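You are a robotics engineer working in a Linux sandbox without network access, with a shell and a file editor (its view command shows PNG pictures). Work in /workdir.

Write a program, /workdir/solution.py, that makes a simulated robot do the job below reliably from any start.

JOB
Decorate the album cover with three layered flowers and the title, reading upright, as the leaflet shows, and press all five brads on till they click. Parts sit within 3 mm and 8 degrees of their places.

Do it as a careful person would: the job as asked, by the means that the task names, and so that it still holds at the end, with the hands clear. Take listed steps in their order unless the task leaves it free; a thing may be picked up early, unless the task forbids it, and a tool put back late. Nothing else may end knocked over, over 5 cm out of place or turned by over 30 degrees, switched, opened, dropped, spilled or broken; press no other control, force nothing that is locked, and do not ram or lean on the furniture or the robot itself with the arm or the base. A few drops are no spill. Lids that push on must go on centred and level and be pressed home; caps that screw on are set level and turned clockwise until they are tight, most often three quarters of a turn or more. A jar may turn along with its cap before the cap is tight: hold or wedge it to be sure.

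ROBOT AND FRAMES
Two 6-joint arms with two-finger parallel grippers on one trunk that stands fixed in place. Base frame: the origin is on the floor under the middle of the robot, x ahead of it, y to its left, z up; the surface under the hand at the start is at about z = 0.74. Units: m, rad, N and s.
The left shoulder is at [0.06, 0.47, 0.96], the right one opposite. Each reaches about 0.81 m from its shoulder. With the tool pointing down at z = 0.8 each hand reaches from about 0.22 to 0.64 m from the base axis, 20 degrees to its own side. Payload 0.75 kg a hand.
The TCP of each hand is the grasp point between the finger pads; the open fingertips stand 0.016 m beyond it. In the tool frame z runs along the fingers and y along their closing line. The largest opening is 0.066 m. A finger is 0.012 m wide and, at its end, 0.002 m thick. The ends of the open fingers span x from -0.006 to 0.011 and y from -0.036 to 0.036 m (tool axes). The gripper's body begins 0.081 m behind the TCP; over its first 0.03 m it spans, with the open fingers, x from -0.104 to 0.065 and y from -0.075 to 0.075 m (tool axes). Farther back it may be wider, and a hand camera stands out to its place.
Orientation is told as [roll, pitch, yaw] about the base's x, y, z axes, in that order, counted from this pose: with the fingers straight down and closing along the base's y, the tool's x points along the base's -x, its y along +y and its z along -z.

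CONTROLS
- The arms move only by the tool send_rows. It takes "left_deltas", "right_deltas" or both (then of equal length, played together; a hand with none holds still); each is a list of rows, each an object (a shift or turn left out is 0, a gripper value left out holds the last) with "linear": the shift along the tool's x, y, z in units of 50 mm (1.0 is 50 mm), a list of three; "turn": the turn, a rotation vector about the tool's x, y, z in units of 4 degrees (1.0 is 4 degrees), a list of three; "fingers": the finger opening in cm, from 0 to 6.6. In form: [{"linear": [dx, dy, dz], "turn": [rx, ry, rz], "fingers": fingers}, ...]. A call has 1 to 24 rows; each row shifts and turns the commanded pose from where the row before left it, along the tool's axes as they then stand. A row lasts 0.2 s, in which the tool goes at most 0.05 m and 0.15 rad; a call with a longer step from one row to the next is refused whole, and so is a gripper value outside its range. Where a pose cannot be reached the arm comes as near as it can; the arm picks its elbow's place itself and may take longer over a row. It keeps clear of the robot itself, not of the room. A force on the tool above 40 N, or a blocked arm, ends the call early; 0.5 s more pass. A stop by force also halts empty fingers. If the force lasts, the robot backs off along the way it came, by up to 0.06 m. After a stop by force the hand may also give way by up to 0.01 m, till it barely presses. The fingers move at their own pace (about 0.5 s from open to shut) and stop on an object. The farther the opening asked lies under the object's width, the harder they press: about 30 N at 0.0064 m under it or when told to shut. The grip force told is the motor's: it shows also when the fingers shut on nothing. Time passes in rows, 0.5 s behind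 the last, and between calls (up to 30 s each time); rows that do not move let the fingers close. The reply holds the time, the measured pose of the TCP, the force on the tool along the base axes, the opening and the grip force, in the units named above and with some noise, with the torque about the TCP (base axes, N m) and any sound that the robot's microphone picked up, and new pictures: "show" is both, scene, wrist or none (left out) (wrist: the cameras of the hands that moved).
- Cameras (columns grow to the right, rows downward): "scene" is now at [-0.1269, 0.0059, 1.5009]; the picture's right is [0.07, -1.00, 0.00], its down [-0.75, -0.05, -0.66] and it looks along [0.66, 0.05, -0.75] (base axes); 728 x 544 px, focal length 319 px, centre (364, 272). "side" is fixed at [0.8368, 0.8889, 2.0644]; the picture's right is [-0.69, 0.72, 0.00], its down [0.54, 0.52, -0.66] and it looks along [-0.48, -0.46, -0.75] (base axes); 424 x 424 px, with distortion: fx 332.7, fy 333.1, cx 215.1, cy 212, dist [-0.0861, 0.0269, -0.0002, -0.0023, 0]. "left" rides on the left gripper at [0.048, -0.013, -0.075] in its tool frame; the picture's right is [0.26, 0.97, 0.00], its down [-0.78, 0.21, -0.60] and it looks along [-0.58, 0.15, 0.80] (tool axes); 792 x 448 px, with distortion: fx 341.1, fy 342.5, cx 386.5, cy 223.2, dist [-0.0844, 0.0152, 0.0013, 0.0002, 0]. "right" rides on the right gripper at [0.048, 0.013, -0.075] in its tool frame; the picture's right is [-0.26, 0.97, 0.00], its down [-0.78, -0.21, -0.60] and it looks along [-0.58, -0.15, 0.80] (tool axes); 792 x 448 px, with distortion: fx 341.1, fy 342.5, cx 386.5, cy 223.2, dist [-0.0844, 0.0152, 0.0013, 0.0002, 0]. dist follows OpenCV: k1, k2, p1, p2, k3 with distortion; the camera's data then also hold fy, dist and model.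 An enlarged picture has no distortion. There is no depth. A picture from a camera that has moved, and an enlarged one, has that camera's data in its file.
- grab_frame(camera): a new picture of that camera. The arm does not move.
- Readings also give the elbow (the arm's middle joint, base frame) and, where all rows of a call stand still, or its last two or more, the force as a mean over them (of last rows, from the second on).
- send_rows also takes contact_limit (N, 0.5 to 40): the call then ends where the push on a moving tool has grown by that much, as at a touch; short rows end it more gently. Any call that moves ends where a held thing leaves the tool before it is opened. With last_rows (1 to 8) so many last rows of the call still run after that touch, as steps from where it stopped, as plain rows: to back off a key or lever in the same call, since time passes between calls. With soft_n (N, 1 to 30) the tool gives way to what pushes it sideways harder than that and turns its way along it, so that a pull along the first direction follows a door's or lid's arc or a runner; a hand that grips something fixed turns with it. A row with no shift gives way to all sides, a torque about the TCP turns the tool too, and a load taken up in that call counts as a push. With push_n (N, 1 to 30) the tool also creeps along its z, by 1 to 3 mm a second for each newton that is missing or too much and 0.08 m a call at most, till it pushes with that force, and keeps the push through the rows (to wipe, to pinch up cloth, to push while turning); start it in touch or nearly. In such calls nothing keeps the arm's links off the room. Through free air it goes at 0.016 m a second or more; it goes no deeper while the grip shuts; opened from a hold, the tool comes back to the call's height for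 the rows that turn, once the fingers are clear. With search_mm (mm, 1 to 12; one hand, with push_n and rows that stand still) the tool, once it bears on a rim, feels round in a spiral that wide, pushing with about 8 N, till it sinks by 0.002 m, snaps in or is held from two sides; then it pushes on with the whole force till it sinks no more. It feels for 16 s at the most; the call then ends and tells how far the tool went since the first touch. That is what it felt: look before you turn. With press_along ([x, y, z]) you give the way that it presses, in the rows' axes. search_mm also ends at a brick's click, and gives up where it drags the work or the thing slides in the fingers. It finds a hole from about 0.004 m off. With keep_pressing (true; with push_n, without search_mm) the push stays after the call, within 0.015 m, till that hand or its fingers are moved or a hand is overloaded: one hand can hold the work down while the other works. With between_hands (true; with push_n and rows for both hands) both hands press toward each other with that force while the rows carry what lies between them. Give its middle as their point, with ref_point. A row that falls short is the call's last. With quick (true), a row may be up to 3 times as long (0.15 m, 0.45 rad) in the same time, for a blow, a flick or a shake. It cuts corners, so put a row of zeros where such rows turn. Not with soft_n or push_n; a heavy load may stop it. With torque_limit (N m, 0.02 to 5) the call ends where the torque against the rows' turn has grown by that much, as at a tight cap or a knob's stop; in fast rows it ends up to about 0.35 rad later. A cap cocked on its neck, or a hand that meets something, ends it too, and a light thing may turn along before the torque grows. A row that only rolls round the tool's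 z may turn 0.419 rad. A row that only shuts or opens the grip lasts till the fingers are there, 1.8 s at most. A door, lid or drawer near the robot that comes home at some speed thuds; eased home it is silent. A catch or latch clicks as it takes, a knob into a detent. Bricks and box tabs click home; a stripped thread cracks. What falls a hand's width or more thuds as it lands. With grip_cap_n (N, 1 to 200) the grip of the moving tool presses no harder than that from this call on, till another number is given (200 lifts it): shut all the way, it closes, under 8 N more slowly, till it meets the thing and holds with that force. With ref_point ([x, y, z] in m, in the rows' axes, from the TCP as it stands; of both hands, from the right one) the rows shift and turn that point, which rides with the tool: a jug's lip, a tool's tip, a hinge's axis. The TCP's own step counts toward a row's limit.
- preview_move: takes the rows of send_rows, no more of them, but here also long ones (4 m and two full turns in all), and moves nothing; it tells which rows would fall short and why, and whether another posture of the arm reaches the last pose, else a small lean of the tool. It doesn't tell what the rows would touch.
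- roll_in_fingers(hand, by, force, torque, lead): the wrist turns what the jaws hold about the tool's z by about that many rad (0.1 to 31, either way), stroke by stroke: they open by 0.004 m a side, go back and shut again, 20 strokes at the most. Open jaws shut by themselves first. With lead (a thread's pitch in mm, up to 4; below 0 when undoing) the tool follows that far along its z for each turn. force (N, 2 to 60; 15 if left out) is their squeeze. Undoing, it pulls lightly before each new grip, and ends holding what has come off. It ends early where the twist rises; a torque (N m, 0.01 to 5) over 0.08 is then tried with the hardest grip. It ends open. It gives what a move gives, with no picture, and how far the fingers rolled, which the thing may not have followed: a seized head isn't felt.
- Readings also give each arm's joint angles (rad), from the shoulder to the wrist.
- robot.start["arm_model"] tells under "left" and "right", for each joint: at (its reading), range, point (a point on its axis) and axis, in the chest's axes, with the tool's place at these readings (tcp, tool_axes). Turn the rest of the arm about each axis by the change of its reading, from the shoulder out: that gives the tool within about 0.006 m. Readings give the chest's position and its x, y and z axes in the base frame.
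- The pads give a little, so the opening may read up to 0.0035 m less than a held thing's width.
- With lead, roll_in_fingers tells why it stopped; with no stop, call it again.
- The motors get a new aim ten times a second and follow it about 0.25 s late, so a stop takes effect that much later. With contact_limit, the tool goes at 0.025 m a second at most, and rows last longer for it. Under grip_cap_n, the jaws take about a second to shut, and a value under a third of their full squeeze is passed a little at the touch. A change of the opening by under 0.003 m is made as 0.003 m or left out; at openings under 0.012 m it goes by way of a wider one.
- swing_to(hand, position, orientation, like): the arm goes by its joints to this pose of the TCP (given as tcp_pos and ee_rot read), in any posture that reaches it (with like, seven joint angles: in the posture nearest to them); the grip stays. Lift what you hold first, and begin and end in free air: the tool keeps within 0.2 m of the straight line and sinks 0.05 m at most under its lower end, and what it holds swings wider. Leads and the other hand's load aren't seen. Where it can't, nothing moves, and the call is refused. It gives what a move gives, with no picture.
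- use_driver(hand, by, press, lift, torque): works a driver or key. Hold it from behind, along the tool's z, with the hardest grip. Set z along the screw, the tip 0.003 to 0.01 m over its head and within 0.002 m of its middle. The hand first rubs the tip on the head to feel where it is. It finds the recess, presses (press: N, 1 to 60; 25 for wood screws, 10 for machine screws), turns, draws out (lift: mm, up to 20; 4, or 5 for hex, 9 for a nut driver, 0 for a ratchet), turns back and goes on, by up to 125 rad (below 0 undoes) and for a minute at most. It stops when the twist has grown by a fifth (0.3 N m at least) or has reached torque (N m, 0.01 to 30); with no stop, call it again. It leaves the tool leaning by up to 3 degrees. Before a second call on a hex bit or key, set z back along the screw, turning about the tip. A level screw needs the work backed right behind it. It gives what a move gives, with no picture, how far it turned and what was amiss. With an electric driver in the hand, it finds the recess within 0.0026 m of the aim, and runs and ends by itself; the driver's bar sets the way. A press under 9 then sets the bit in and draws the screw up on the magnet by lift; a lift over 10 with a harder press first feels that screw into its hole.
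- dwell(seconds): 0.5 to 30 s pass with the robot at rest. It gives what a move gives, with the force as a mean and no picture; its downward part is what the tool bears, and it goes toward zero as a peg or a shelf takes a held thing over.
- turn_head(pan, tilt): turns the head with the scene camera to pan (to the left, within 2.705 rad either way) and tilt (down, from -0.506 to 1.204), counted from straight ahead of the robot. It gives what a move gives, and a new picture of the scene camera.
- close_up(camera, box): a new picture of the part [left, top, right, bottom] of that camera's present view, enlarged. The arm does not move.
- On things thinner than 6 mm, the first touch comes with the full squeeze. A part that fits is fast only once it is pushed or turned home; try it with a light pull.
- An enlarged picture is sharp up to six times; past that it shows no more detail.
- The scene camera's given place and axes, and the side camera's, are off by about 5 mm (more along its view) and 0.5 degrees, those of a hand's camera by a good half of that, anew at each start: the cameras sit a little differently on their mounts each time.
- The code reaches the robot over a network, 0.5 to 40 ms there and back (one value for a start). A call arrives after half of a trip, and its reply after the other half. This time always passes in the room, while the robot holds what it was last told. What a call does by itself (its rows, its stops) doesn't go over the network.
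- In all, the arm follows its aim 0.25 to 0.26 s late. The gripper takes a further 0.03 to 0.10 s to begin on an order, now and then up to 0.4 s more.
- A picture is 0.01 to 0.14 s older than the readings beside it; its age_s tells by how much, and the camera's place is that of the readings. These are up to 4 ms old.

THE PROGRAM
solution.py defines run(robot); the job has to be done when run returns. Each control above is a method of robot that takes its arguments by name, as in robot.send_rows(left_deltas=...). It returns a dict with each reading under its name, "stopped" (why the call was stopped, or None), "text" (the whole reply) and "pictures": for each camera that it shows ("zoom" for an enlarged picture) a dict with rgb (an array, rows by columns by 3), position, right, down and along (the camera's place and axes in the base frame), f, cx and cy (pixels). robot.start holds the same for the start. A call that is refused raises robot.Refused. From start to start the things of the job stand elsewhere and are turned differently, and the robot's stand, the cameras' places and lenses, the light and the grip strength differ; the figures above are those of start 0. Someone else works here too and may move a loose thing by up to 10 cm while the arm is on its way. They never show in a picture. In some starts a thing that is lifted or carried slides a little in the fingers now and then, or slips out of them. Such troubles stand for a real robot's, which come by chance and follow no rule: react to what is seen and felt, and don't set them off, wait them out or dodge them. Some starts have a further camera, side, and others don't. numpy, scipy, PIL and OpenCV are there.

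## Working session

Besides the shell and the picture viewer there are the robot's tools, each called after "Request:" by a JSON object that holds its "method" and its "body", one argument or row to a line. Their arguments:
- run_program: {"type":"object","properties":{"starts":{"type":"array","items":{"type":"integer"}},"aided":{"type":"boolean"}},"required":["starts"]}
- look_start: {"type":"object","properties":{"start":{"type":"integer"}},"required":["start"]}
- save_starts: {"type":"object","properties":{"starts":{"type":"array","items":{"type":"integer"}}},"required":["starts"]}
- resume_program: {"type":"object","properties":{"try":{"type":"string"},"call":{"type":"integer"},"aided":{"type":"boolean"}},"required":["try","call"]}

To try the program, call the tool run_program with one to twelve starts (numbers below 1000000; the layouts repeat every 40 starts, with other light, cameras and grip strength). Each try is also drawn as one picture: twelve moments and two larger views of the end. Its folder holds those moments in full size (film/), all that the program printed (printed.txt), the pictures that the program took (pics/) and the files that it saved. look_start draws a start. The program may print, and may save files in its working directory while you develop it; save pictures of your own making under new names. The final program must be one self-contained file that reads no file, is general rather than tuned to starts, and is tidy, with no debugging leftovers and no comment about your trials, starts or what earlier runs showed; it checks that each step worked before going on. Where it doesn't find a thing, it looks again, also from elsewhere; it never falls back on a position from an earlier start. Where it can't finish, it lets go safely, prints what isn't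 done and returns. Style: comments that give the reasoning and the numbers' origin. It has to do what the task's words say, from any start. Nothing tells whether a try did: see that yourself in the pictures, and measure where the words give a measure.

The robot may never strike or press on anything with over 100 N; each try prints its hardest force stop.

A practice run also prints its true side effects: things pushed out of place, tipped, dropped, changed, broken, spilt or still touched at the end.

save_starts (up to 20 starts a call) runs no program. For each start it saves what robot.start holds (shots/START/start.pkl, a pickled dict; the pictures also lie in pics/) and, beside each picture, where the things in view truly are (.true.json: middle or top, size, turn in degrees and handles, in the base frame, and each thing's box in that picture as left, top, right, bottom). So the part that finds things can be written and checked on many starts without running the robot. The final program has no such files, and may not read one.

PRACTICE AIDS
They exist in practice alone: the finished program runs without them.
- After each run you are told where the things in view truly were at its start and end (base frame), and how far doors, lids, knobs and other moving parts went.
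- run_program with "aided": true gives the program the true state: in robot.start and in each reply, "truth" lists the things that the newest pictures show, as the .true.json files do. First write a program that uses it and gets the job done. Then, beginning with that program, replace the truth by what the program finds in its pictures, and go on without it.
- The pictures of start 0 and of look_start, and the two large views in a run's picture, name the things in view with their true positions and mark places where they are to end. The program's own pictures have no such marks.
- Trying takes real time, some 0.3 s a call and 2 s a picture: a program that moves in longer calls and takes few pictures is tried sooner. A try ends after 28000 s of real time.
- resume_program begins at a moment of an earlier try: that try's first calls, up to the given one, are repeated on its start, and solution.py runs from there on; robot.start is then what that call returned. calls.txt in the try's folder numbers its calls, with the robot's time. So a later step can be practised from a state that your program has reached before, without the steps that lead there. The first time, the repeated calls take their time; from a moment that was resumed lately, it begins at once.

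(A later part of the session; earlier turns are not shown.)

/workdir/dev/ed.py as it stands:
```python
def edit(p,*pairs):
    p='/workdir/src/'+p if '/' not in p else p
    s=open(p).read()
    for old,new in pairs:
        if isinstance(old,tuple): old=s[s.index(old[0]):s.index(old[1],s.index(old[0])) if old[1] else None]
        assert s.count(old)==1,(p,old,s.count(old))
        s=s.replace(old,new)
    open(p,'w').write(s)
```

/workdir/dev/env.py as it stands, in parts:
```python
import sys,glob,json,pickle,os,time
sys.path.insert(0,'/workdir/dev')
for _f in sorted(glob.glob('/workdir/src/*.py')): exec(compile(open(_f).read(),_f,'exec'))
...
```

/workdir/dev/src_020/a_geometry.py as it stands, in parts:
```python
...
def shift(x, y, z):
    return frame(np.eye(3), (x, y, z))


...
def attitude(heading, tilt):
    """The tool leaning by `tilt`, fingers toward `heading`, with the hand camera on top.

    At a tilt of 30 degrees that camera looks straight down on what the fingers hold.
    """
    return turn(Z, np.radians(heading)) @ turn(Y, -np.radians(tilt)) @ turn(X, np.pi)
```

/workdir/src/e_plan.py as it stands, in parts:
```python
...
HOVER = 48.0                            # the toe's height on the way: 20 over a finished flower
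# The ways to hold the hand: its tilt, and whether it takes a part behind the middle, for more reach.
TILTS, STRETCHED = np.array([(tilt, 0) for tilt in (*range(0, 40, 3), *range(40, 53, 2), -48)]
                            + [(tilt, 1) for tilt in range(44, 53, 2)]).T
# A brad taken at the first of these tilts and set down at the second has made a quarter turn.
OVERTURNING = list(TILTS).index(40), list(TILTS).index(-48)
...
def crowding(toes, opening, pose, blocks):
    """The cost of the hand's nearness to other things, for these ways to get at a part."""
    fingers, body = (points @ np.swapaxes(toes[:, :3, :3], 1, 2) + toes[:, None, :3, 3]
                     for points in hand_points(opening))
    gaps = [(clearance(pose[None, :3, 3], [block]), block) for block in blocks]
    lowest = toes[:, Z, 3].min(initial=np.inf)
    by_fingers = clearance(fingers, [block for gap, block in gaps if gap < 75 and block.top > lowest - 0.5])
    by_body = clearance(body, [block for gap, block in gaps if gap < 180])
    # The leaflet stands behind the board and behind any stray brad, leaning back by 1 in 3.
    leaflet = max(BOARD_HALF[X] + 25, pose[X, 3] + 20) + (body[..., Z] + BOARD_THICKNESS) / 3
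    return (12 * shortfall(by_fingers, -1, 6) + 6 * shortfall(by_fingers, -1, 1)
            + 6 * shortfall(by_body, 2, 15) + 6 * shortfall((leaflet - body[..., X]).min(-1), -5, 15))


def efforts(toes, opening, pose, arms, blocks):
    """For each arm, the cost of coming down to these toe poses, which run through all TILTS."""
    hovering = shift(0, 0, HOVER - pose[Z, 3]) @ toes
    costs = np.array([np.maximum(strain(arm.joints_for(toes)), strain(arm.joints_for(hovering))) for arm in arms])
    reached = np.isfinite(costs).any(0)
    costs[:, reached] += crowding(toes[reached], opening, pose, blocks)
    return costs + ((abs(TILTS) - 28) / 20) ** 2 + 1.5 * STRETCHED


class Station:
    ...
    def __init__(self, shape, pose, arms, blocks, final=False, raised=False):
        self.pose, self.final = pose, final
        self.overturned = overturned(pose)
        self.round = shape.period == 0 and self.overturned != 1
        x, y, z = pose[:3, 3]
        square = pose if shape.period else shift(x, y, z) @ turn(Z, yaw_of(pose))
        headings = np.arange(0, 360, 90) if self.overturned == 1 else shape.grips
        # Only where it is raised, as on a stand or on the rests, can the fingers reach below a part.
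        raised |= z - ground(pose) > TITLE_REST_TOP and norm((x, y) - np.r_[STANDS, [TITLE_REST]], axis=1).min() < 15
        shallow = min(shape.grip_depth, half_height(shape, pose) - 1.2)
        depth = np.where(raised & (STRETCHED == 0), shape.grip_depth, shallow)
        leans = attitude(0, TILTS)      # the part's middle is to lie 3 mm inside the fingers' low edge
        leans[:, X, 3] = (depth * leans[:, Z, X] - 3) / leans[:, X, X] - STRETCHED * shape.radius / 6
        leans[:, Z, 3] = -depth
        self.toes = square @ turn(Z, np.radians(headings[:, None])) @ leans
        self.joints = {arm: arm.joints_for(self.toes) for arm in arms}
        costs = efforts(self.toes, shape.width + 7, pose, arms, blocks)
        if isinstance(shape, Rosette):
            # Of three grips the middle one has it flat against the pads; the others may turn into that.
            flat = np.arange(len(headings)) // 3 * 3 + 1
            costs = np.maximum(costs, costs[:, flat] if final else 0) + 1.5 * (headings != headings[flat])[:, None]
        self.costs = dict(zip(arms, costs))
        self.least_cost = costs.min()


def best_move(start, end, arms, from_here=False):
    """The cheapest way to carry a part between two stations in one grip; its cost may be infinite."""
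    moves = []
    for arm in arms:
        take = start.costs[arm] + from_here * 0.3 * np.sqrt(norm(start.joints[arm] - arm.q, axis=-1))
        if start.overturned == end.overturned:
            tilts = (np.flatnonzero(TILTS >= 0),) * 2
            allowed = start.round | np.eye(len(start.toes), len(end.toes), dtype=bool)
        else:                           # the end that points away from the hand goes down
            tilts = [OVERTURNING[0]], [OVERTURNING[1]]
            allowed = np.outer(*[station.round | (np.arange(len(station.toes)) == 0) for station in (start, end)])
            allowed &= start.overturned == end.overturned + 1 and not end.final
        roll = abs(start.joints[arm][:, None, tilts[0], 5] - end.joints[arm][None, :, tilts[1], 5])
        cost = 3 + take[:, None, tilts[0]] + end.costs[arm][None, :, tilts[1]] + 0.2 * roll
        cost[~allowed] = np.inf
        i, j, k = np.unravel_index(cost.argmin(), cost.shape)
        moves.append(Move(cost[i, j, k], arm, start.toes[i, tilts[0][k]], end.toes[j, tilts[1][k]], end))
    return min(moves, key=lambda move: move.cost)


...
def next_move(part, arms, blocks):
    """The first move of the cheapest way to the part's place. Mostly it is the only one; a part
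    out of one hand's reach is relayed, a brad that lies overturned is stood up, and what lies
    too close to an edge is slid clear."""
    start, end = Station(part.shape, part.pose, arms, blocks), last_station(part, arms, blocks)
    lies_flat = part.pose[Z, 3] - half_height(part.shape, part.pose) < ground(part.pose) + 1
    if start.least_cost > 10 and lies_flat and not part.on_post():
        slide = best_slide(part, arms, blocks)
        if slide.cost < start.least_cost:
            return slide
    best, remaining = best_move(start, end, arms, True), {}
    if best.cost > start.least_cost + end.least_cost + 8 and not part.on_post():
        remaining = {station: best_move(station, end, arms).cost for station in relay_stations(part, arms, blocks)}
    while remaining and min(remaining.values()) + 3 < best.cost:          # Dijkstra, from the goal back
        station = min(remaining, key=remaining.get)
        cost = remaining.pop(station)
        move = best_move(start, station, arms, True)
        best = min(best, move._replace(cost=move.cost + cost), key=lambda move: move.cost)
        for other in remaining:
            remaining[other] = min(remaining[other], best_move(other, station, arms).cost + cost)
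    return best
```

View /workdir/view/flip.png

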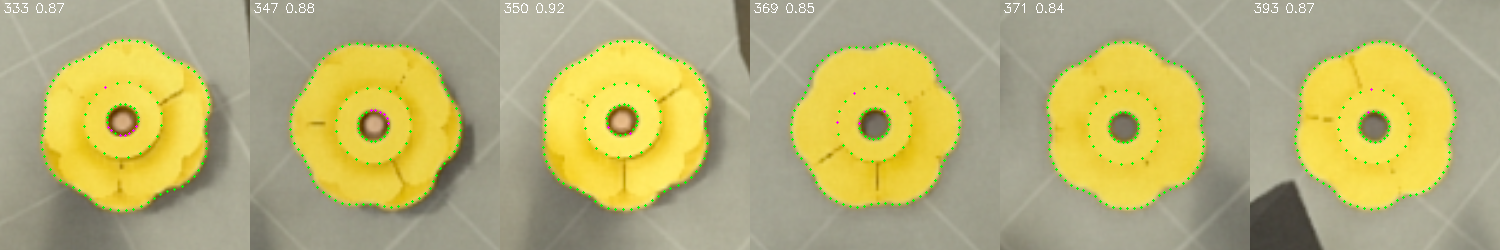

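```bash
cd /workdir/dev; cp -r ../src src_022; cat > /tmp/e3.py <<'EOF'
import sys; sys.path.insert(0,'/workdir/dev')
from ed import edit
edit('e_plan.py',
(('# The ways to hold the hand','# A brad taken'),
'''# The ways to hold the hand, each with its tilts. Stretched, it takes a part behind the middle, for
# more reach. Reversed, it has the camera below and the fingers' straighter edge toward the robot,
# so that it gets down close behind an edge.
PLAIN, STRETCHED, REVERSED = range(3)
TILTS, HOLDS = np.array([(tilt, PLAIN) for tilt in (*range(0, 40, 3), *range(40, 53, 2), -48)]
                        + [(tilt, STRETCHED) for tilt in range(44, 53, 2)]
                        + [(tilt, REVERSED) for tilt in range(-36, -11, 3)]).T
'''),
(' + 1.5 * STRETCHED\n',' + np.choose(HOLDS, (0, 1.5, 2))\n'),
('raised & (STRETCHED == 0)','raised & (HOLDS == PLAIN)'),
('''        leans[:, X, 3] = (depth * leans[:, Z, X] - 3) / leans[:, X, X] - STRETCHED * shape.radius / 6
        leans[:, Z, 3] = -depth
''','''        leans[:, X, 3], leans[:, Z, 3] = (depth * leans[:, Z, X] - 3) / leans[:, X, X], -depth
        leans[HOLDS == STRETCHED, X, 3] = -shape.radius / 3.8       # farther back it squirts out
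        leans[HOLDS == REVERSED] = shift(-1.5, 0, -1.3) @ attitude(0, TILTS[HOLDS == REVERSED]) @ shift(-10, 0, 0)
'''),
('tilts = (np.flatnonzero(TILTS >= 0),) * 2','tilts = (np.flatnonzero((TILTS >= 0) | (HOLDS == REVERSED) & (not end.final)),) * 2'),
('pose[X, 3] + 20)','pose[X, 3] + 40)'),
('    if start.least_cost > 10 and lies_flat','    if start.least_cost > 1000 and lies_flat'),
)
EOF
python /tmp/e3.py; python t10.py -b 21 35 38 0 > /tmp/a.txt & python t10.py -b 28 33 10 25 11; wait; cat /tmp/a.txt
```

```text
start 28 [465.  30.]
  brad 5                [ 173. -230.  -13.] | 22.1 r (180, -21, 0)>(-150, -21, 0) 0.7s[-120.  -70.] | 3.6 r (110, 27, 0)>(110, 27, 0) 0.3s z12.0
start 33 [415. -20.]
  brad 2                [ 173. -129.  -13.] | 20.1 r (180, -18, 0)>(-140, -18, 0) 0.6s[-120.   70.] | 3.5 r (100, 27, 0)>(80, 27, 0) 0.2s z23.0
start 10 [415. -70.]
  brad 3                [178. -56. -13.] | 13.2 r (180, -24, 0)>(-150, -24, 0) 0.7s[-120.   70.] | 3.5 r (120, 27, 0)>(120, 27, 0) 0.3s z23.0
start 25 [415. -20.]
  brad 4                [ 182. -176.  -13.] | 20.0 r (0, 15, 0)>(0, 15, 0) 2.2s[ -20. -150.] | 14.6 r (-30, 40, 0)>(-30, -48, 0) 2.5s[ -20. -150.] | 9.0 r (-30, 40, 0)>(-40, -48, 0) 2.2s[ -20. -150.] | 3.7 r (-50, 27, 0)>(-20, 27, 0) 0.3s z12.0
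start 11 [415.  30.]
  brad 1                [ 200. -147.  -11.] | 14.6 r (0, 33, 0)>(-30, 33, 0) 2.8s[ -60. -160.] | 8.6 r (-30, 40, 0)>(-90, -48, 0) 2.2s[ 40. -30.] | 3.5 l (-30, 27, 0)>(-20, 27, 0) 0.1s z23.0
start 21 [465. -20.]
  brad 1                [ 182. -275.  -13.] | 19.7 r (0, 15, 0)>(-20, 15, 0) 3.3s[  20. -300.] | 14.3 r (130, 40, 0)>(120, -48, 0) 3.2s[  20. -300.] | 9.2 r (120, 40, 0)>(-170, -48, 0) 2.5s[-120.   70.] | 4.1 l (30, 33, 0)>(-30, 33, 0) 0.2s z23.0
  brad 4                [180. -72. -13.] | 33.1 r (-170, -36, 0)>(-160, -36, 0) 1.1s[-120.   70.] | 3.5 r (90, 27, 0)>(80, 27, 0) 0.3s z12.0
start 35 [465. -20.]
  brad 4                [ 181. -101.  -13.] | 19.3 r (-170, -33, 0)>(-150, -33, 0) 1.1s[-120.   70.] | 3.5 r (90, 27, 0)>(80, 27, 0) 0.3s z12.0
start 38 [465. -20.]
  brad 3                [182. -72. -13.] | 28.9 r (-160, -36, 0)>(-160, -36, 0) 0.7s[-120.   70.] | 3.5 r (90, 27, 0)>(70, 27, 0) 0.2s z23.0
start 0 [465.  30.]
  brad 4                [ 184. -215.  -13.] | 23.5 r (180, -30, 0)>(120, -30, 0) 2.0s[-110. -160.] | 14.0 r (-50, 40, 0)>(-60, -48, 0) 2.1s[-110. -160.] | 8.8 r (-60, 40, 0)>(-50, -48, 0) 1.1s[-120.  -70.] | 3.4 l (-40, 24, 0)>(-30, 24, 0) 0.1s z12.0
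```

```bash
cd /workdir; wc -l src/*; cat src/a_geometry.py src/b_arm.py
```

```text
  106 src/a_geometry.py
  305 src/b_arm.py
  192 src/c_view.py
  421 src/d_parts.py
  245 src/e_plan.py
  499 src/f_job.py
 1768 total
"""Decorate the album cover: three layered flowers, the title plate and five brads.

The arms are soft and their readings are off by millimetres and degrees, while a hole has to
meet a post within little more than a millimetre. So nothing is done by dead reckoning:

* The head camera maps the board: its printed grid, the ferns on the cover, posts and parts.
* Each hand picture is matched to that map, which tells where the hand truly is. The readings
  are corrected from these sightings and then bridge the last few centimetres.
* Each part is measured where it lies, again in the fingers, and once more in its place.

Lengths are in mm and angles in rad, headings and tilts in degrees. Poses are 4 x 4 matrices,
mostly in the board's frame: origin in the middle of its top, x away from the robot, z up.
"""
import itertools
from collections import namedtuple

import cv2
import numpy as np
from numpy.linalg import inv, norm
from scipy.ndimage import gaussian_filter1d
from scipy.optimize import linear_sum_assignment
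from scipy.spatial.transform import Rotation


class Trouble(Exception):
    """A step did not work out; the caller looks again and tries anew."""


# ---------------------------------------------------------------------------------------------
# Geometry
# ---------------------------------------------------------------------------------------------

X, Y, Z = range(3)


def frame(rotation, position):
    pose = np.eye(4)
    pose[:3, :3], pose[:3, 3] = rotation, position
    return pose


def shift(x, y, z):
    return frame(np.eye(3), (x, y, z))


def turn(axis, angle):
    """The turn about a coordinate axis; an array of angles gives an array of poses."""
    pose = np.tile(np.eye(4), np.shape(angle) + (1, 1))
    a, b = (axis + 1) % 3, (axis + 2) % 3
    pose[..., a, a] = pose[..., b, b] = np.cos(angle)
    pose[..., b, a], pose[..., a, b] = np.sin(angle), -np.sin(angle)
    return pose


def apply(pose, points):
    return np.asarray(points, float) @ pose[:3, :3].T + pose[:3, 3]


def twist(pose):
    """Shift and rotation vector of a pose."""
    return np.r_[pose[:3, 3], Rotation.from_matrix(pose[:3, :3]).as_rotvec()]


def from_twist(values):
    return frame(Rotation.from_rotvec(values[3:]).as_matrix(), values[:3])


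def nudged(pose, values):
    """The pose shifted, and turned about its own origin, along the outer axes."""
    return frame(from_twist(values)[:3, :3] @ pose[:3, :3], pose[:3, 3] + values[:3])


def between(start, end, count):
    """So many even steps along the straight way, the last one being `end`."""
    step = twist(inv(start) @ end) / count
    return [start @ from_twist(step * k) for k in range(1, count + 1)]


def at_height(pose, z):
    return shift(0, 0, z - pose[Z, 3]) @ pose


def apart(one, other):
    """The level distance between two poses."""
    return norm(one[:2, 3] - other[:2, 3])


def yaw_of(pose):
    return np.arctan2(-pose[X, Y], pose[Y, Y])


def wrapped(angle, period=2 * np.pi):
    return (angle + period / 2) % period - period / 2


def ring(radius, z, count=48):
    angle = np.arange(count) * 2 * np.pi / count
    return np.c_[radius * np.cos(angle), radius * np.sin(angle), np.full(count, float(z))]


def attitude(heading, tilt):
    """The tool leaning by `tilt`, fingers toward `heading`, with the hand camera on top.

    At a tilt of 30 degrees that camera looks straight down on what the fingers hold.
    """
    return turn(Z, np.radians(heading)) @ turn(Y, -np.radians(tilt)) @ turn(X, np.pi)


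# ---------------------------------------------------------------------------------------------
# Arms
# ---------------------------------------------------------------------------------------------

class Chain:
    """Kinematics of one arm in the base frame; the dimensions are those of its arm_model."""

    UPPER, FORE, HAND = 305.85, 300.0, 199.74
    RAISED = 1.3748                     # slope of the upper arm when the shoulder reads zero

    def __init__(self, hand):
        self.sign = -1 if hand == "left" else 1     # the left arm counts its rolls backward
        self.shoulder = np.array([60.2, -470.0 * self.sign, 959.9])

    def links(self, q):
        """The TCP's pose, and a point and the direction of each joint's axis."""
        joints = ((Z, q[0], 0), (Y, q[1] - self.RAISED, self.UPPER),
                  (Y, q[2] + self.RAISED - np.pi / 2, self.FORE),
                  (X, q[3], 0), (Y, q[4], 0), (X, q[5], self.HAND))
        pose, points, axes = shift(*self.shoulder), [], []
        for axis, angle, length in joints:
            sign = 1 if axis == Y else self.sign
            points.append(pose[:3, 3])
            axes.append(sign * pose[:3, axis])
            pose = pose @ turn(axis, sign * angle) @ shift(length, 0, 0)
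        return pose @ turn(Y, np.pi / 2), np.array(points), np.array(axes)

    def pose(self, q):
        return self.links(q)[0]

    def jacobian(self, q):
        """Shift and turn of the TCP, along the tool's axes, per rad of each joint."""
        pose, points, axes = self.links(q)
        return np.c_[np.cross(axes, pose[:3, 3] - points) @ pose[:3, :3], axes @ pose[:3, :3]].T

    def joints(self, pose):
        """Joint angles for one or many TCP poses, elbow up; out of reach the arm is straight."""
        wrist = pose[..., :3, 3] - self.HAND * pose[..., :3, Z] - self.shoulder
        waist = np.arctan2(wrist[..., Y], wrist[..., X])
        excess = (wrist ** 2).sum(-1) - self.UPPER ** 2 - self.FORE ** 2
        bend = np.arccos(np.clip(excess / (2 * self.UPPER * self.FORE), -1, 1))
        slope = (np.arctan2(wrist[..., Z], norm(wrist[..., :2], axis=-1))
                 + np.arctan2(self.FORE * np.sin(bend), self.UPPER + self.FORE * np.cos(bend)))
        rest = turn(Y, slope - bend) @ turn(Z, -waist) @ pose @ turn(Y, -np.pi / 2)
        return np.stack([self.sign * waist, self.RAISED - slope, bend + np.pi / 2 - self.RAISED,
                         self.sign * np.arctan2(rest[..., Y, X], -rest[..., Z, X]),
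                         np.arccos(np.clip(rest[..., X, X], -1, 1)),
                         self.sign * np.arctan2(rest[..., X, Y], rest[..., X, Z])], -1)


class Calibration:
    """Where the tool truly is at given joint readings, learnt from the hand's pictures.

    A Gaussian process: each joint has an offset that drifts with the posture, and the board and
    the camera's mount are a little off. It is exact at the latest sighting.
    """

    JOINTS = np.array([0.015, 0.01, 0.01, 0.045, 0.04, 0.045])  # the tool is off by 2 to 6 degrees
    BOARD = np.diag([8.0, 8.0, 3.0]) ** 2               # the head camera's error at the board
    MOUNT = np.diag([3.0] * 3 + [0.008] * 3) ** 2
    NOISE = np.diag([0.5] * 3 + [0.004] * 3) ** 2

    def __init__(self, chain):
        self.chain = chain
        self.sightings = []
        self.postures = self.pulls = np.zeros((0, 6))
        self.base = self.flange = np.eye(4)

    def kinship(self, q):
        """How much a joint's offset in these postures has in common with that in each sighted one."""
        return 1 + 0.1 * np.exp(-((q[..., None, :5] - self.postures[:, :5]) ** 2).sum(-1))

    def add(self, q, tool):
        """At these readings the TCP was seen in this pose."""
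        reading = self.chain.pose(q)
        self.sightings = self.sightings[-49:] + [
            (q, self.chain.jacobian(q) * self.JOINTS, np.eye(6, 3) @ reading[:3, :3].T, twist(inv(reading) @ tool))]
        self.postures, jacobians, axes, errors = (np.vstack(column) for column in zip(*self.sightings))
        count = len(self.sightings)
        table = (np.kron(self.kinship(self.postures), np.ones((6, 6))) * (jacobians @ jacobians.T)
                 + axes @ self.BOARD @ axes.T + np.tile(self.MOUNT, (count, count))
                 + np.kron(np.eye(count), self.NOISE))
        weights = np.linalg.solve(table, errors.ravel())
        self.pulls = (jacobians * weights[:, None]).reshape(count, 6, 6).sum(1) * self.JOINTS
        self.base = shift(*self.BOARD @ axes.T @ weights)
        self.flange = self.flange @ inv(self.pose(q)) @ tool

    def true(self, q):
        return q + self.kinship(q) @ self.pulls

    def pose(self, q):
        return self.base @ self.chain.pose(self.true(q)) @ self.flange

    def joints(self, tool):
        true = self.chain.joints(inv(self.base) @ tool @ inv(self.flange))
        q = true
        for _ in range(3):
            q = true - self.kinship(q) @ self.pulls
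        q[..., 5] = wrapped(q[..., 5])
        return q


class Arm:
    """One arm, steered by its "toe": the point midway between the fingertips' lower corners."""

    WIDEST = 66.0
    PARKED = np.array([0.1, -0.35, 2.3, 0, 1.0, -2.6])      # beside the head camera's view of the board
    # The joints' ranges; the elbow's ends just short of straight, where it would flip over.
    LOWEST = np.array([-3.05, -1.81, 0.25, -3.05, -1.83, -3.05])
    HIGHEST = np.array([3.05, 1.22, 3.1, 3.05, 2.19, 3.05])
    # Weight and friction hold each joint this far (mrad) short of its aim after it has moved down
    # its scale, and after it has moved up, with the elbow nearly straight, half bent and folded.
    ELBOWS = (0.55, 1.3, 2.4)
    LAGS = np.array([[[-3, -57, -32, -3, 3, -4], [3, -6, -8, 2, 10, 4]],
                     [[-3, -52, -15, -3, -4, -4], [3, -5, 2, 2, 3, 4]],
                     [[-3, -33, -11, -3, -6, -4], [3, -1, 6, 2, 1, 4]]])
    STIFFNESS = np.array([130, 230, 230, 80, 140, 10]) * 1000.0         # N mm per rad

    def __init__(self, robot, hand):
        self.robot, self.hand = robot, hand
        self.chain = Chain(hand)
        self.calibration = Calibration(self.chain)
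        self.board = np.eye(4)                      # the board's pose, once it has been found
        self.toe = shift(-2, 0, 16)                 # from the TCP; measured in the first pictures
        self.grey = None                            # the board's colour in this hand's camera
        self.load = None                            # the held part's pose, in the toe's frame
        self.clicks = 0                             # how many have been heard during its moves
        self.take(robot.start)
        self.aim = self.reading
        camera = inv(self.reading) @ told_pose(robot.start["pictures"][hand])
        self.mount = frame(camera[:3, :3], (48, 13 * self.chain.sign, -75))

    def take(self, reply):
        """Keep the readings of a reply."""
        self.reply = reply
        angles = Rotation.from_euler("xyz", reply[self.hand + "_ee_rot"])
        self.reading = frame(angles.as_matrix() @ np.diag([-1, 1, -1]),
                             1000 * np.array(reply[self.hand + "_tcp_pos"]))
        self.q = self.chain.joints(self.reading)
        self.width = 1000 * reply[self.hand + "_width"]
        self.clicks += any(sound in str(reply.get("heard")) for sound in ("click", "snap"))

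    def call(self, control, **arguments):
        try:
            self.take(control(**arguments))
            failure = self.reply["stopped"]
        except self.robot.Refused as refusal:
            failure = refusal
        if failure:
            self.aim = self.reading
            raise Trouble(f"the {self.hand} arm did not get through ({failure})")

    @property
    def tool(self):
        return inv(self.board) @ self.calibration.pose(self.q)

    @property
    def pose(self):
        return self.tool @ self.toe

    @property
    def carried(self):
        return self.pose @ self.load

    def sighted(self, camera):
        """Learn from a picture that has shown the hand camera's true pose."""
        self.calibration.add(self.q, self.board @ camera @ inv(self.mount))

    def joints_for(self, pose):
        """The joint readings at which the toe truly has this pose."""
        return self.calibration.joints(self.board @ pose @ inv(self.toe))

    def send(self, aims, fingers=None, **options):
        """Lead the commanded TCP through these poses (base frame), within the limits of a row."""
        rows = []
        for aim in aims:
            way = twist(inv(self.aim) @ aim)
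            for pose in between(self.aim, aim, 1 + int(max(norm(way[:3]) / 49, norm(way[3:]) / 0.148))):
                step = twist(inv(self.aim) @ pose).round(9)
                rows.append({"linear": (step[:3] / 50).tolist(),
                             "turn": (np.degrees(step[3:]) / 4).tolist()})
                self.aim = pose
        if fingers is not None:
            rows[0]["fingers"] = float(np.clip(fingers, 0, self.WIDEST)) / 10
        for first in range(0, len(rows), 24):
            self.call(self.robot.send_rows, **{self.hand + "_deltas": rows[first:first + 24]}, **options)

    def follow(self, path, trim=0, **options):
        """Go through these joint angles, aiming ahead of each joint by as much as it lags."""
        aims, way = [], np.zeros(6)
        for before, q, more in zip([self.q] + path, path, np.broadcast_to(trim, (len(path), 6))):
            way = np.clip(way + (q - before) / 0.001, -1, 1)
            down, up = np.apply_along_axis(lambda lags: np.interp(q[2], self.ELBOWS, lags), 0, self.LAGS)
            lead = (up + down + way * (up - down)) / 2000 + more
            aims.append(self.chain.pose(np.clip(q + lead, self.LOWEST, self.HIGHEST)))
        self.send(aims, **options)

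    def outward(self, spot):
        """The level way from the shoulder to a spot."""
        return spot - apply(inv(self.board), self.chain.shoulder)[:2]

    def facing(self, spot):
        """The heading at which the hand gets to this spot most easily."""
        outward = self.outward(spot)
        return np.degrees(np.arctan2(outward[Y], outward[X])) + 25 * self.chain.sign

    def reaches(self, pose):
        q = self.joints_for(pose)
        return (self.LOWEST < q).all() and (q < self.HIGHEST).all()

    def line(self, goal, step=20.0, **options):
        """Move the toe along a straight line."""
        way = twist(inv(self.pose) @ goal)
        count = 1 + int(max(norm(way[:3]) / step, norm(way[3:]) / 0.1))
        path = self.joints_for(np.array(between(self.pose, goal, count)))
        self.follow(list(self.q + wrapped(path - self.q)), **options)

    def travel(self, goal, **options):
        """Go a long way by the joints, which keeps them in range, and never dip on the way."""
        start, end = self.q, self.joints_for(goal)
        heights = self.pose[Z, 3], goal[Z, 3]
        # With the camera on top the last joint is near one end of its range; to get to the other
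        # end the hand spins once round, which swings the fingers and their load lower.
        arch = 45 if abs(end[5] - start[5]) > 2 else 0
        count = 2 + int(max(norm(goal[:3, 3] - self.pose[:3, 3]) / 42, abs(end - start).max() / 0.14))
        path = []
        for share in np.arange(1, count) / count:
            q = start + share * (end - start)
            height = (inv(self.board) @ self.calibration.pose(q) @ self.toe)[Z, 3]
            wanted = np.interp(share, (0, 1), heights) + arch * min(1, 5 * share, 5 - 5 * share)
            path.append(self.chain.joints(shift(0, 0, max(0, wanted - height)) @ self.chain.pose(q)))
        self.follow(path + [end], **options)

    def settle(self, goal, across, height, angle=0.03, point=(0, 0, 0), above=0.0, patience=7):
        """Correct until `point` (toe frame) is this close to where the goal puts it.

        With `above`, it stops so much higher, on the arc along which `sink` leads to the goal.
        Every move lands a little off, and the big joints move in jerks. So each correction
        uses the lightest joints that can make it, at the price of a slight lean.
        If it takes more than `patience` of them, the hand is touching something or nearly
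        stretched, and less and less has to do.
        """
        tolerance = np.array([across, across, height, angle, angle, angle])
        weights = np.array([3, 3, 1.5, 1, 1, 1])
        shear, trim = np.eye(6), np.zeros(6)
        if above:
            arc = self.slopes(point)[:, 1]
            shear[:2, Z] = -arc[:2] / arc[Z]
        for tries in range(20):
            now, wanted = self.pose @ shift(*point), goal @ shift(*point)
            miss = shear @ np.r_[wanted[:3, 3] - now[:3, 3], twist(wanted @ inv(now))[3:]]
            miss = (miss + (0, 0, above, 0, 0, 0)) / tolerance
            if max(norm(miss[:2]), abs(miss[Z]), norm(miss[3:])) < max(1, tries / patience):
                return
            slopes = shear @ self.slopes(point) / tolerance[:, None]
            for joints in ([3, 4, 5], [0, 3, 4, 5], [0, 2, 3, 4, 5], list(range(6))):
                step = np.zeros(6)
                step[joints] = np.linalg.pinv(slopes[:, joints] * weights[:, None]) @ (miss * weights)
                if norm(miss - slopes @ step) < 0.8:
                    break
            aimed = self.q + step
            self.follow([aimed], trim)
            trim = np.clip(trim + 0.3 * (aimed - self.q), -0.012, 0.012)
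        raise Trouble(f"the {self.hand} hand does not come to rest where it should")

    def sink(self, depth, **options):
        """Lower the hand by the shoulder alone: the other joints stay put and add no errors."""
        step = np.eye(6)[1] * -depth / self.slopes((0, 0, 0))[Z, 1]
        self.follow([self.q + share * step for share in (0.25, 0.5, 0.75, 1)], **options)

    def sweep(self, angle):
        """Swing the hand level, by the waist alone, while the shoulder aims 5 mm lower."""
        down = -5 / self.slopes((0, 0, 0))[Z, 1]
        self.follow([self.q + (waist, down, 0, 0, 0, 0) for waist in np.linspace(0, self.chain.sign * angle, 10)])

    def press(self, spot, forces):
        """Push straight down on a spot with these forces, one after the other.

        The shoulder does the pushing. The other joints aim ahead by as much as the push would
        bend them, so that their friction holds them, and steer against any drift.
        """
        slopes = self.slopes((0, 0, 0))
        back = np.linalg.solve(slopes[:3, :3], [*(spot - self.pose)[:2, 3], 0])
        trim = np.outer(forces, -slopes[Z] / self.STIFFNESS) + np.r_[(2, 1, 2) * back, 0, 0, 0]
        self.follow([self.q + (0, 0.002, 0, 0, 0, 0)] * len(forces), trim)

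    def slopes(self, point):
        """Shift and turn of `point` (toe frame), along the board's axes, per rad of each joint."""
        _, points, axes = self.chain.links(self.calibration.true(self.q))
        base = inv(self.board) @ self.calibration.base
        axes = axes @ base[:3, :3].T
        return np.c_[np.cross(axes, apply(self.pose, point) - apply(base, points)), axes].T

    def park(self):
        """Let the robot find its own way to the side, from well above the work."""
        if abs(self.q - self.PARKED).max() < 0.2:
            return
        if self.pose[Z, 3] < 90:
            self.line(at_height(self.pose, 100))
        self.aim = self.chain.pose(self.PARKED)
        angles = Rotation.from_matrix(self.aim[:3, :3] @ np.diag([-1, 1, -1])).as_euler("xyz")
        self.call(self.robot.swing_to, hand=self.hand, position=(self.aim[:3, 3] / 1000).tolist(),
                  orientation=angles.tolist(), like=np.insert(self.PARKED, 2, 0).tolist())
```

```bash
cd /workdir; cat src/e_plan.py
```

```text
# ---------------------------------------------------------------------------------------------
# Choosing the hand and the grip
# ---------------------------------------------------------------------------------------------

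HOVER = 48.0                            # the toe's height on the way: 20 over a finished flower
# The ways to hold the hand, each with its tilts. Stretched, it takes a part behind the middle, for
# more reach. Reversed, it has the camera below and the fingers' straighter edge toward the robot,
# so that it gets down close behind an edge.
PLAIN, STRETCHED, REVERSED = range(3)
TILTS, HOLDS = np.array([(tilt, PLAIN) for tilt in (*range(0, 40, 3), *range(40, 53, 2), -48)]
                        + [(tilt, STRETCHED) for tilt in range(44, 53, 2)]
                        + [(tilt, REVERSED) for tilt in range(-36, -11, 3)]).T
# A brad taken at the first of these tilts and set down at the second has made a quarter turn.
OVERTURNING = list(TILTS).index(40), list(TILTS).index(-48)

DECK_EDGE, DECK_TOP = 180.0, 835.0      # the plate that bears the arms, in the base frame

Block = namedtuple("Block", "pose half_x half_y rounding top")
Move = namedtuple("Move", "cost arm take put station")         # without a station, nothing is gripped


def fixtures(board):
    """What stands in the hand's way at all times, as upright blocks."""
    blocks = [Block(shift(0, 0, 0), 2000, 2000, 0, -BOARD_THICKNESS),
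              Block(shift(0, 0, 0), *BOARD_HALF, 0, 0),
              Block(shift(*COVER_MIDDLE, 0), COVER_HALF, COVER_HALF, 0, COVER_TOP),
              Block(inv(board), DECK_EDGE, 700, 0, DECK_TOP - board[Z, 3])]
    blocks += [Block(shift(*TITLE_REST, 0) @ shift(0, y, 0), 22, 3, 0, TITLE_REST_TOP) for y in (-28, 28)]
    for stand in STANDS:
        blocks += [Block(shift(*stand, 0), 0, 0, 6, STAND_TOP), Block(shift(*stand, 0), 0, 0, 2, PIN_TOP)]
    for quarter in range(4):            # each corner of the cover lies in a bracket
        corner = shift(*COVER_MIDDLE, 0) @ turn(Z, quarter * np.pi / 2) @ shift(COVER_HALF, COVER_HALF, 0)
        blocks += [Block(corner @ shift(4, -11, 0), 4, 19, 0, 8), Block(corner @ shift(-11, 4, 0), 19, 4, 0, 8)]
    return blocks


def clearance(points, blocks):
    """How far the points along the last but one axis stay from all blocks; below 0 inside."""
    least = np.full(points.shape[:-2], 99.0)
    coordinates = np.ascontiguousarray(np.moveaxis(points, -1, 0))
    for block in blocks:
        x, y = (abs(np.tensordot(axis[:3], coordinates, 1) + axis[3]) - half
                for axis, half in zip(inv(block.pose), (block.half_x, block.half_y)))
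        level = np.where((x > 0) & (y > 0), np.sqrt(x * x + y * y), np.maximum(x, y)) - block.rounding
        least = np.minimum(least, np.maximum(level, coordinates[Z] - block.top).min(-1))
    return least


def hand_points(opening):
    """Points on the fingers, and on the gripper's rail, camera and bracket, in the toe's frame."""
    fingers = Fingers(opening)
    sections = [fingers.section(side, back) for side in (-1, 1) for back in (0, 4, 8, 12, 17, 23, 30, 38)]
    walls = [np.linspace(a, b, 4)[:3] for corners in sections for a, b in zip(corners, np.roll(corners, 1, 0))]
    body = [*itertools.product((-25, 25), (-75, 75), (-97, -127)),
            *itertools.product((-102, 67), range(-24, 25, 12), (-97, -112, -127))]
    return np.vstack(walls), np.array(body, float)


def shortfall(value, least, ample):
    """A cost that grows from 0 at `ample` to 1 at `least`, and forbids what is less."""
    return np.where(value < least, np.inf, np.maximum((ample - value) / (ample - least), 0) ** 2)


def strain(q):
    """The cost of a posture: near a joint's end, a straight elbow or a straight wrist, the hand
    cannot be steered finely."""
    room = np.minimum(q - Arm.LOWEST, Arm.HIGHEST - q)
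    return (8 * shortfall(room[..., 1], 0, 0.3) + 12 * shortfall(room[..., 1], 0, 0.04)
            + 4 * shortfall(room[..., 2], 0.05, 0.5)
            + 4 * shortfall(np.minimum(q[..., 4], room[..., 4]), 0.2, 0.6)
            + 4 * shortfall(room[..., 5], 0.06, 0.25) + 0.3 * q[..., 3] ** 2)


def crowding(toes, opening, pose, blocks):
    """The cost of the hand's nearness to other things, for these ways to get at a part."""
    fingers, body = (points @ np.swapaxes(toes[:, :3, :3], 1, 2) + toes[:, None, :3, 3]
                     for points in hand_points(opening))
    gaps = [(clearance(pose[None, :3, 3], [block]), block) for block in blocks]
    lowest = toes[:, Z, 3].min(initial=np.inf)
    by_fingers = clearance(fingers, [block for gap, block in gaps if gap < 75 and block.top > lowest - 0.5])
    by_body = clearance(body, [block for gap, block in gaps if gap < 180])
    # The leaflet stands behind the board and behind any stray brad, leaning back by 1 in 3.
    leaflet = max(BOARD_HALF[X] + 25, pose[X, 3] + 40) + (body[..., Z] + BOARD_THICKNESS) / 3
    return (12 * shortfall(by_fingers, -1, 6) + 6 * shortfall(by_fingers, -1, 1)
            + 6 * shortfall(by_body, 2, 15) + 6 * shortfall((leaflet - body[..., X]).min(-1), -5, 15))


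def efforts(toes, opening, pose, arms, blocks):
    """For each arm, the cost of coming down to these toe poses, which run through all TILTS."""
    hovering = shift(0, 0, HOVER - pose[Z, 3]) @ toes
    costs = np.array([np.maximum(strain(arm.joints_for(toes)), strain(arm.joints_for(hovering))) for arm in arms])
    reached = np.isfinite(costs).any(0)
    costs[:, reached] += crowding(toes[reached], opening, pose, blocks)
    return costs + ((abs(TILTS) - 28) / 20) ** 2 + np.choose(HOLDS, (0, 1.5, 2))


class Station:
    """A pose in which a part may rest, with the cost of each grip and tilt of the hand there."""

    def __init__(self, shape, pose, arms, blocks, final=False, raised=False):
        self.pose, self.final = pose, final
        self.overturned = overturned(pose)
        self.round = shape.period == 0 and self.overturned != 1
        x, y, z = pose[:3, 3]
        square = pose if shape.period else shift(x, y, z) @ turn(Z, yaw_of(pose))
        headings = np.arange(0, 360, 90) if self.overturned == 1 else shape.grips
        # Only where it is raised, as on a stand or on the rests, can the fingers reach below a part.
        raised |= z - ground(pose) > TITLE_REST_TOP and norm((x, y) - np.r_[STANDS, [TITLE_REST]], axis=1).min() < 15
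        shallow = min(shape.grip_depth, half_height(shape, pose) - 1.2)
        depth = np.where(raised & (HOLDS == PLAIN), shape.grip_depth, shallow)
        leans = attitude(0, TILTS)      # the part's middle is to lie 3 mm inside the fingers' low edge
        leans[:, X, 3], leans[:, Z, 3] = (depth * leans[:, Z, X] - 3) / leans[:, X, X], -depth
        leans[HOLDS == STRETCHED, X, 3] = -shape.radius / 3.8       # farther back it squirts out
        leans[HOLDS == REVERSED] = shift(-1.5, 0, -1.3) @ attitude(0, TILTS[HOLDS == REVERSED]) @ shift(-10, 0, 0)
        self.toes = square @ turn(Z, np.radians(headings[:, None])) @ leans
        self.joints = {arm: arm.joints_for(self.toes) for arm in arms}
        costs = efforts(self.toes, shape.width + 7, pose, arms, blocks)
        if isinstance(shape, Rosette):
            # Of three grips the middle one has it flat against the pads; the others may turn into that.
            flat = np.arange(len(headings)) // 3 * 3 + 1
            costs = np.maximum(costs, costs[:, flat] if final else 0) + 1.5 * (headings != headings[flat])[:, None]
        self.costs = dict(zip(arms, costs))
        self.least_cost = costs.min()


def best_move(start, end, arms, from_here=False):
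    """The cheapest way to carry a part between two stations in one grip; its cost may be infinite."""
    moves = []
    for arm in arms:
        take = start.costs[arm] + from_here * 0.3 * np.sqrt(norm(start.joints[arm] - arm.q, axis=-1))
        if start.overturned == end.overturned:
            tilts = (np.flatnonzero((TILTS >= 0) | (HOLDS == REVERSED) & (not end.final)),) * 2
            allowed = start.round | np.eye(len(start.toes), len(end.toes), dtype=bool)
        else:                           # the end that points away from the hand goes down
            tilts = [OVERTURNING[0]], [OVERTURNING[1]]
            allowed = np.outer(*[station.round | (np.arange(len(station.toes)) == 0) for station in (start, end)])
            allowed &= start.overturned == end.overturned + 1 and not end.final
        roll = abs(start.joints[arm][:, None, tilts[0], 5] - end.joints[arm][None, :, tilts[1], 5])
        cost = 3 + take[:, None, tilts[0]] + end.costs[arm][None, :, tilts[1]] + 0.2 * roll
        cost[~allowed] = np.inf
        i, j, k = np.unravel_index(cost.argmin(), cost.shape)
        moves.append(Move(cost[i, j, k], arm, start.toes[i, tilts[0][k]], end.toes[j, tilts[1][k]], end))
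    return min(moves, key=lambda move: move.cost)


def free_spots(shape, arms, blocks, margin=25):
    """Free, flat spots to set a part down: one that suits each hand, and one that suits them all."""
    spots = lattice((0, 0, 0), BOARD_HALF - 45, 10).reshape(-1, 3)
    spots[:, Z] = [ground(shift(*spot)) for spot in spots]
    room = np.minimum(clearance(spots[:, None], [block for block in blocks if block.top > COVER_TOP]),
                      abs(abs(spots[:, :2] - COVER_MIDDLE).max(1) - COVER_HALF) + 15)
    spots = spots[room >= min(shape.radius + margin, room.max())]
    distances = np.array([norm((apply(arm.board, spots) - arm.chain.shoulder)[:, :2], axis=1) for arm in arms])
    awkward = abs(distances - 450)
    return spots[np.unique([*awkward.argmin(1), awkward.max(0).argmin()])]


def relay_stations(part, arms, blocks):
    """The ways in which the part may rest on its way."""
    stations = []
    spots = np.vstack([free_spots(part.shape, arms, blocks, margin) for margin in (25, 12)])
    for spot in np.unique(spots, axis=0):
        poses = [shift(*spot) @ shift(0, 0, part.shape.height / 2) @ turn(Z, yaw)
                 for yaw in (np.arange(12) * np.pi / 6 if part.shape.period else [0])]
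        if overturned(part.pose):
            poses.append(poses[0] @ turn(Y, np.pi))
            poses += [shift(*spot) @ shift(0, 0, part.shape.radius) @ turn(Z, yaw) @ turn(Y, -np.pi / 2)
                      for yaw in np.arange(12) * np.pi / 6]
        stations += [Station(part.shape, pose, arms, blocks) for pose in poses]
    return stations


def last_station(part, arms, blocks):
    """The part in its place or, where no hand gets so low with ease, just threaded on its post.
    Where that isn't enough, a rosette may go on turned by whole petals, which looks the same."""
    petals = part.shape.petals if isinstance(part.shape, Rosette) and not part.on_post() else 1
    place = part.goal(part.pose) if part.on_post() else part.place
    options = []
    for turns, raised in itertools.product(range(petals), (False, True)):
        pose = at_height(place, max(place[Z, 3], raised * (part.tip - 2.5))) @ turn(Z, turns * part.shape.period)
        station = Station(part.shape, pose, arms, blocks, True, raised)
        options.append((station.least_cost + 8 * raised + 6 * (turns > 0), station))
        if options[0][0] < 6:
            break
    return min(options, key=lambda option: option[0])[1]


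def best_touch(part, arms, blocks, offset=(0, 0, 0)):
    """The easiest way to rest the shut fingertips on top of a part, so far off its middle."""
    top = part.pose[:3, 3] + offset + (0, 0, half_height(part.shape, part.pose))
    toes = shift(*top) @ attitude(np.arange(0, 360, 5)[:, None], TILTS)
    costs = efforts(toes, 0, part.pose, arms, blocks) + np.where(TILTS < 0, np.inf, 0)
    costs += [0.3 * np.sqrt(norm(arm.joints_for(toes) - arm.q, axis=-1)) for arm in arms]
    best = np.unravel_index(costs.argmin(), costs.shape)
    return Move(costs[best], arms[best[0]], toes[best[1:]], toes[best[1:]], None)


def best_slide(part, arms, blocks):
    """The first stroke that slides a part, under the fingertips, to where it is easier to take.

    A stroke is a swing of the waist, for only that keeps the hand's light pressure even. The
    fingertips creep ahead on a brad and would tip it, so they start behind its middle and a
    stroke is short.
    """
    slides = []
    walls = [block for block in blocks if block.top > ground(part.pose) + 1]
    for arm, sense in itertools.product(arms, (-1, 1)):
        outward = arm.outward(part.pose[:2, 3])
        waist = shift(*part.pose[:2, 3] - outward, 0)
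        swings = waist @ turn(Z, sense * np.arange(0, 101, 5) / norm(outward)) @ inv(waist)
        path = swings @ part.pose
        room = clearance(path[:, None, :3, 3], walls)
        level = np.array([ground(pose) == ground(part.pose) for pose in path])
        free = np.cumprod(level & (room > min(room[0], part.shape.radius) - 0.1))
        touch = best_touch(part, [arm], blocks, 0.3 * (path[0] - path[1])[:3, 3])
        cost = min((Station(part.shape, path[5 * strokes], arms, blocks).least_cost + 1.5 * strokes
                    for strokes in (1, 2, 3, 4) if free[5 * strokes]), default=np.inf)
        rolls = overturned(part.pose) == 1
        slides.append(touch._replace(cost=cost + touch.cost / 4 + 10 * rolls, put=swings[5] @ touch.take))
    return min(slides, key=lambda move: move.cost)


def next_move(part, arms, blocks):
    """The first move of the cheapest way to the part's place. Mostly it is the only one; a part
    out of one hand's reach is relayed, a brad that lies overturned is stood up, and what lies
    too close to an edge is slid clear."""
    start, end = Station(part.shape, part.pose, arms, blocks), last_station(part, arms, blocks)
    lies_flat = part.pose[Z, 3] - half_height(part.shape, part.pose) < ground(part.pose) + 1
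    if start.least_cost > 1000 and lies_flat and not part.on_post():
        slide = best_slide(part, arms, blocks)
        if slide.cost < start.least_cost:
            return slide
    best, remaining = best_move(start, end, arms, True), {}
    if best.cost > start.least_cost + end.least_cost + 8 and not part.on_post():
        remaining = {station: best_move(station, end, arms).cost for station in relay_stations(part, arms, blocks)}
    while remaining and min(remaining.values()) + 3 < best.cost:          # Dijkstra, from the goal back
        station = min(remaining, key=remaining.get)
        cost = remaining.pop(station)
        move = best_move(start, station, arms, True)
        best = min(best, move._replace(cost=move.cost + cost), key=lambda move: move.cost)
        for other in remaining:
            remaining[other] = min(remaining[other], best_move(other, station, arms).cost + cost)
    return best
```

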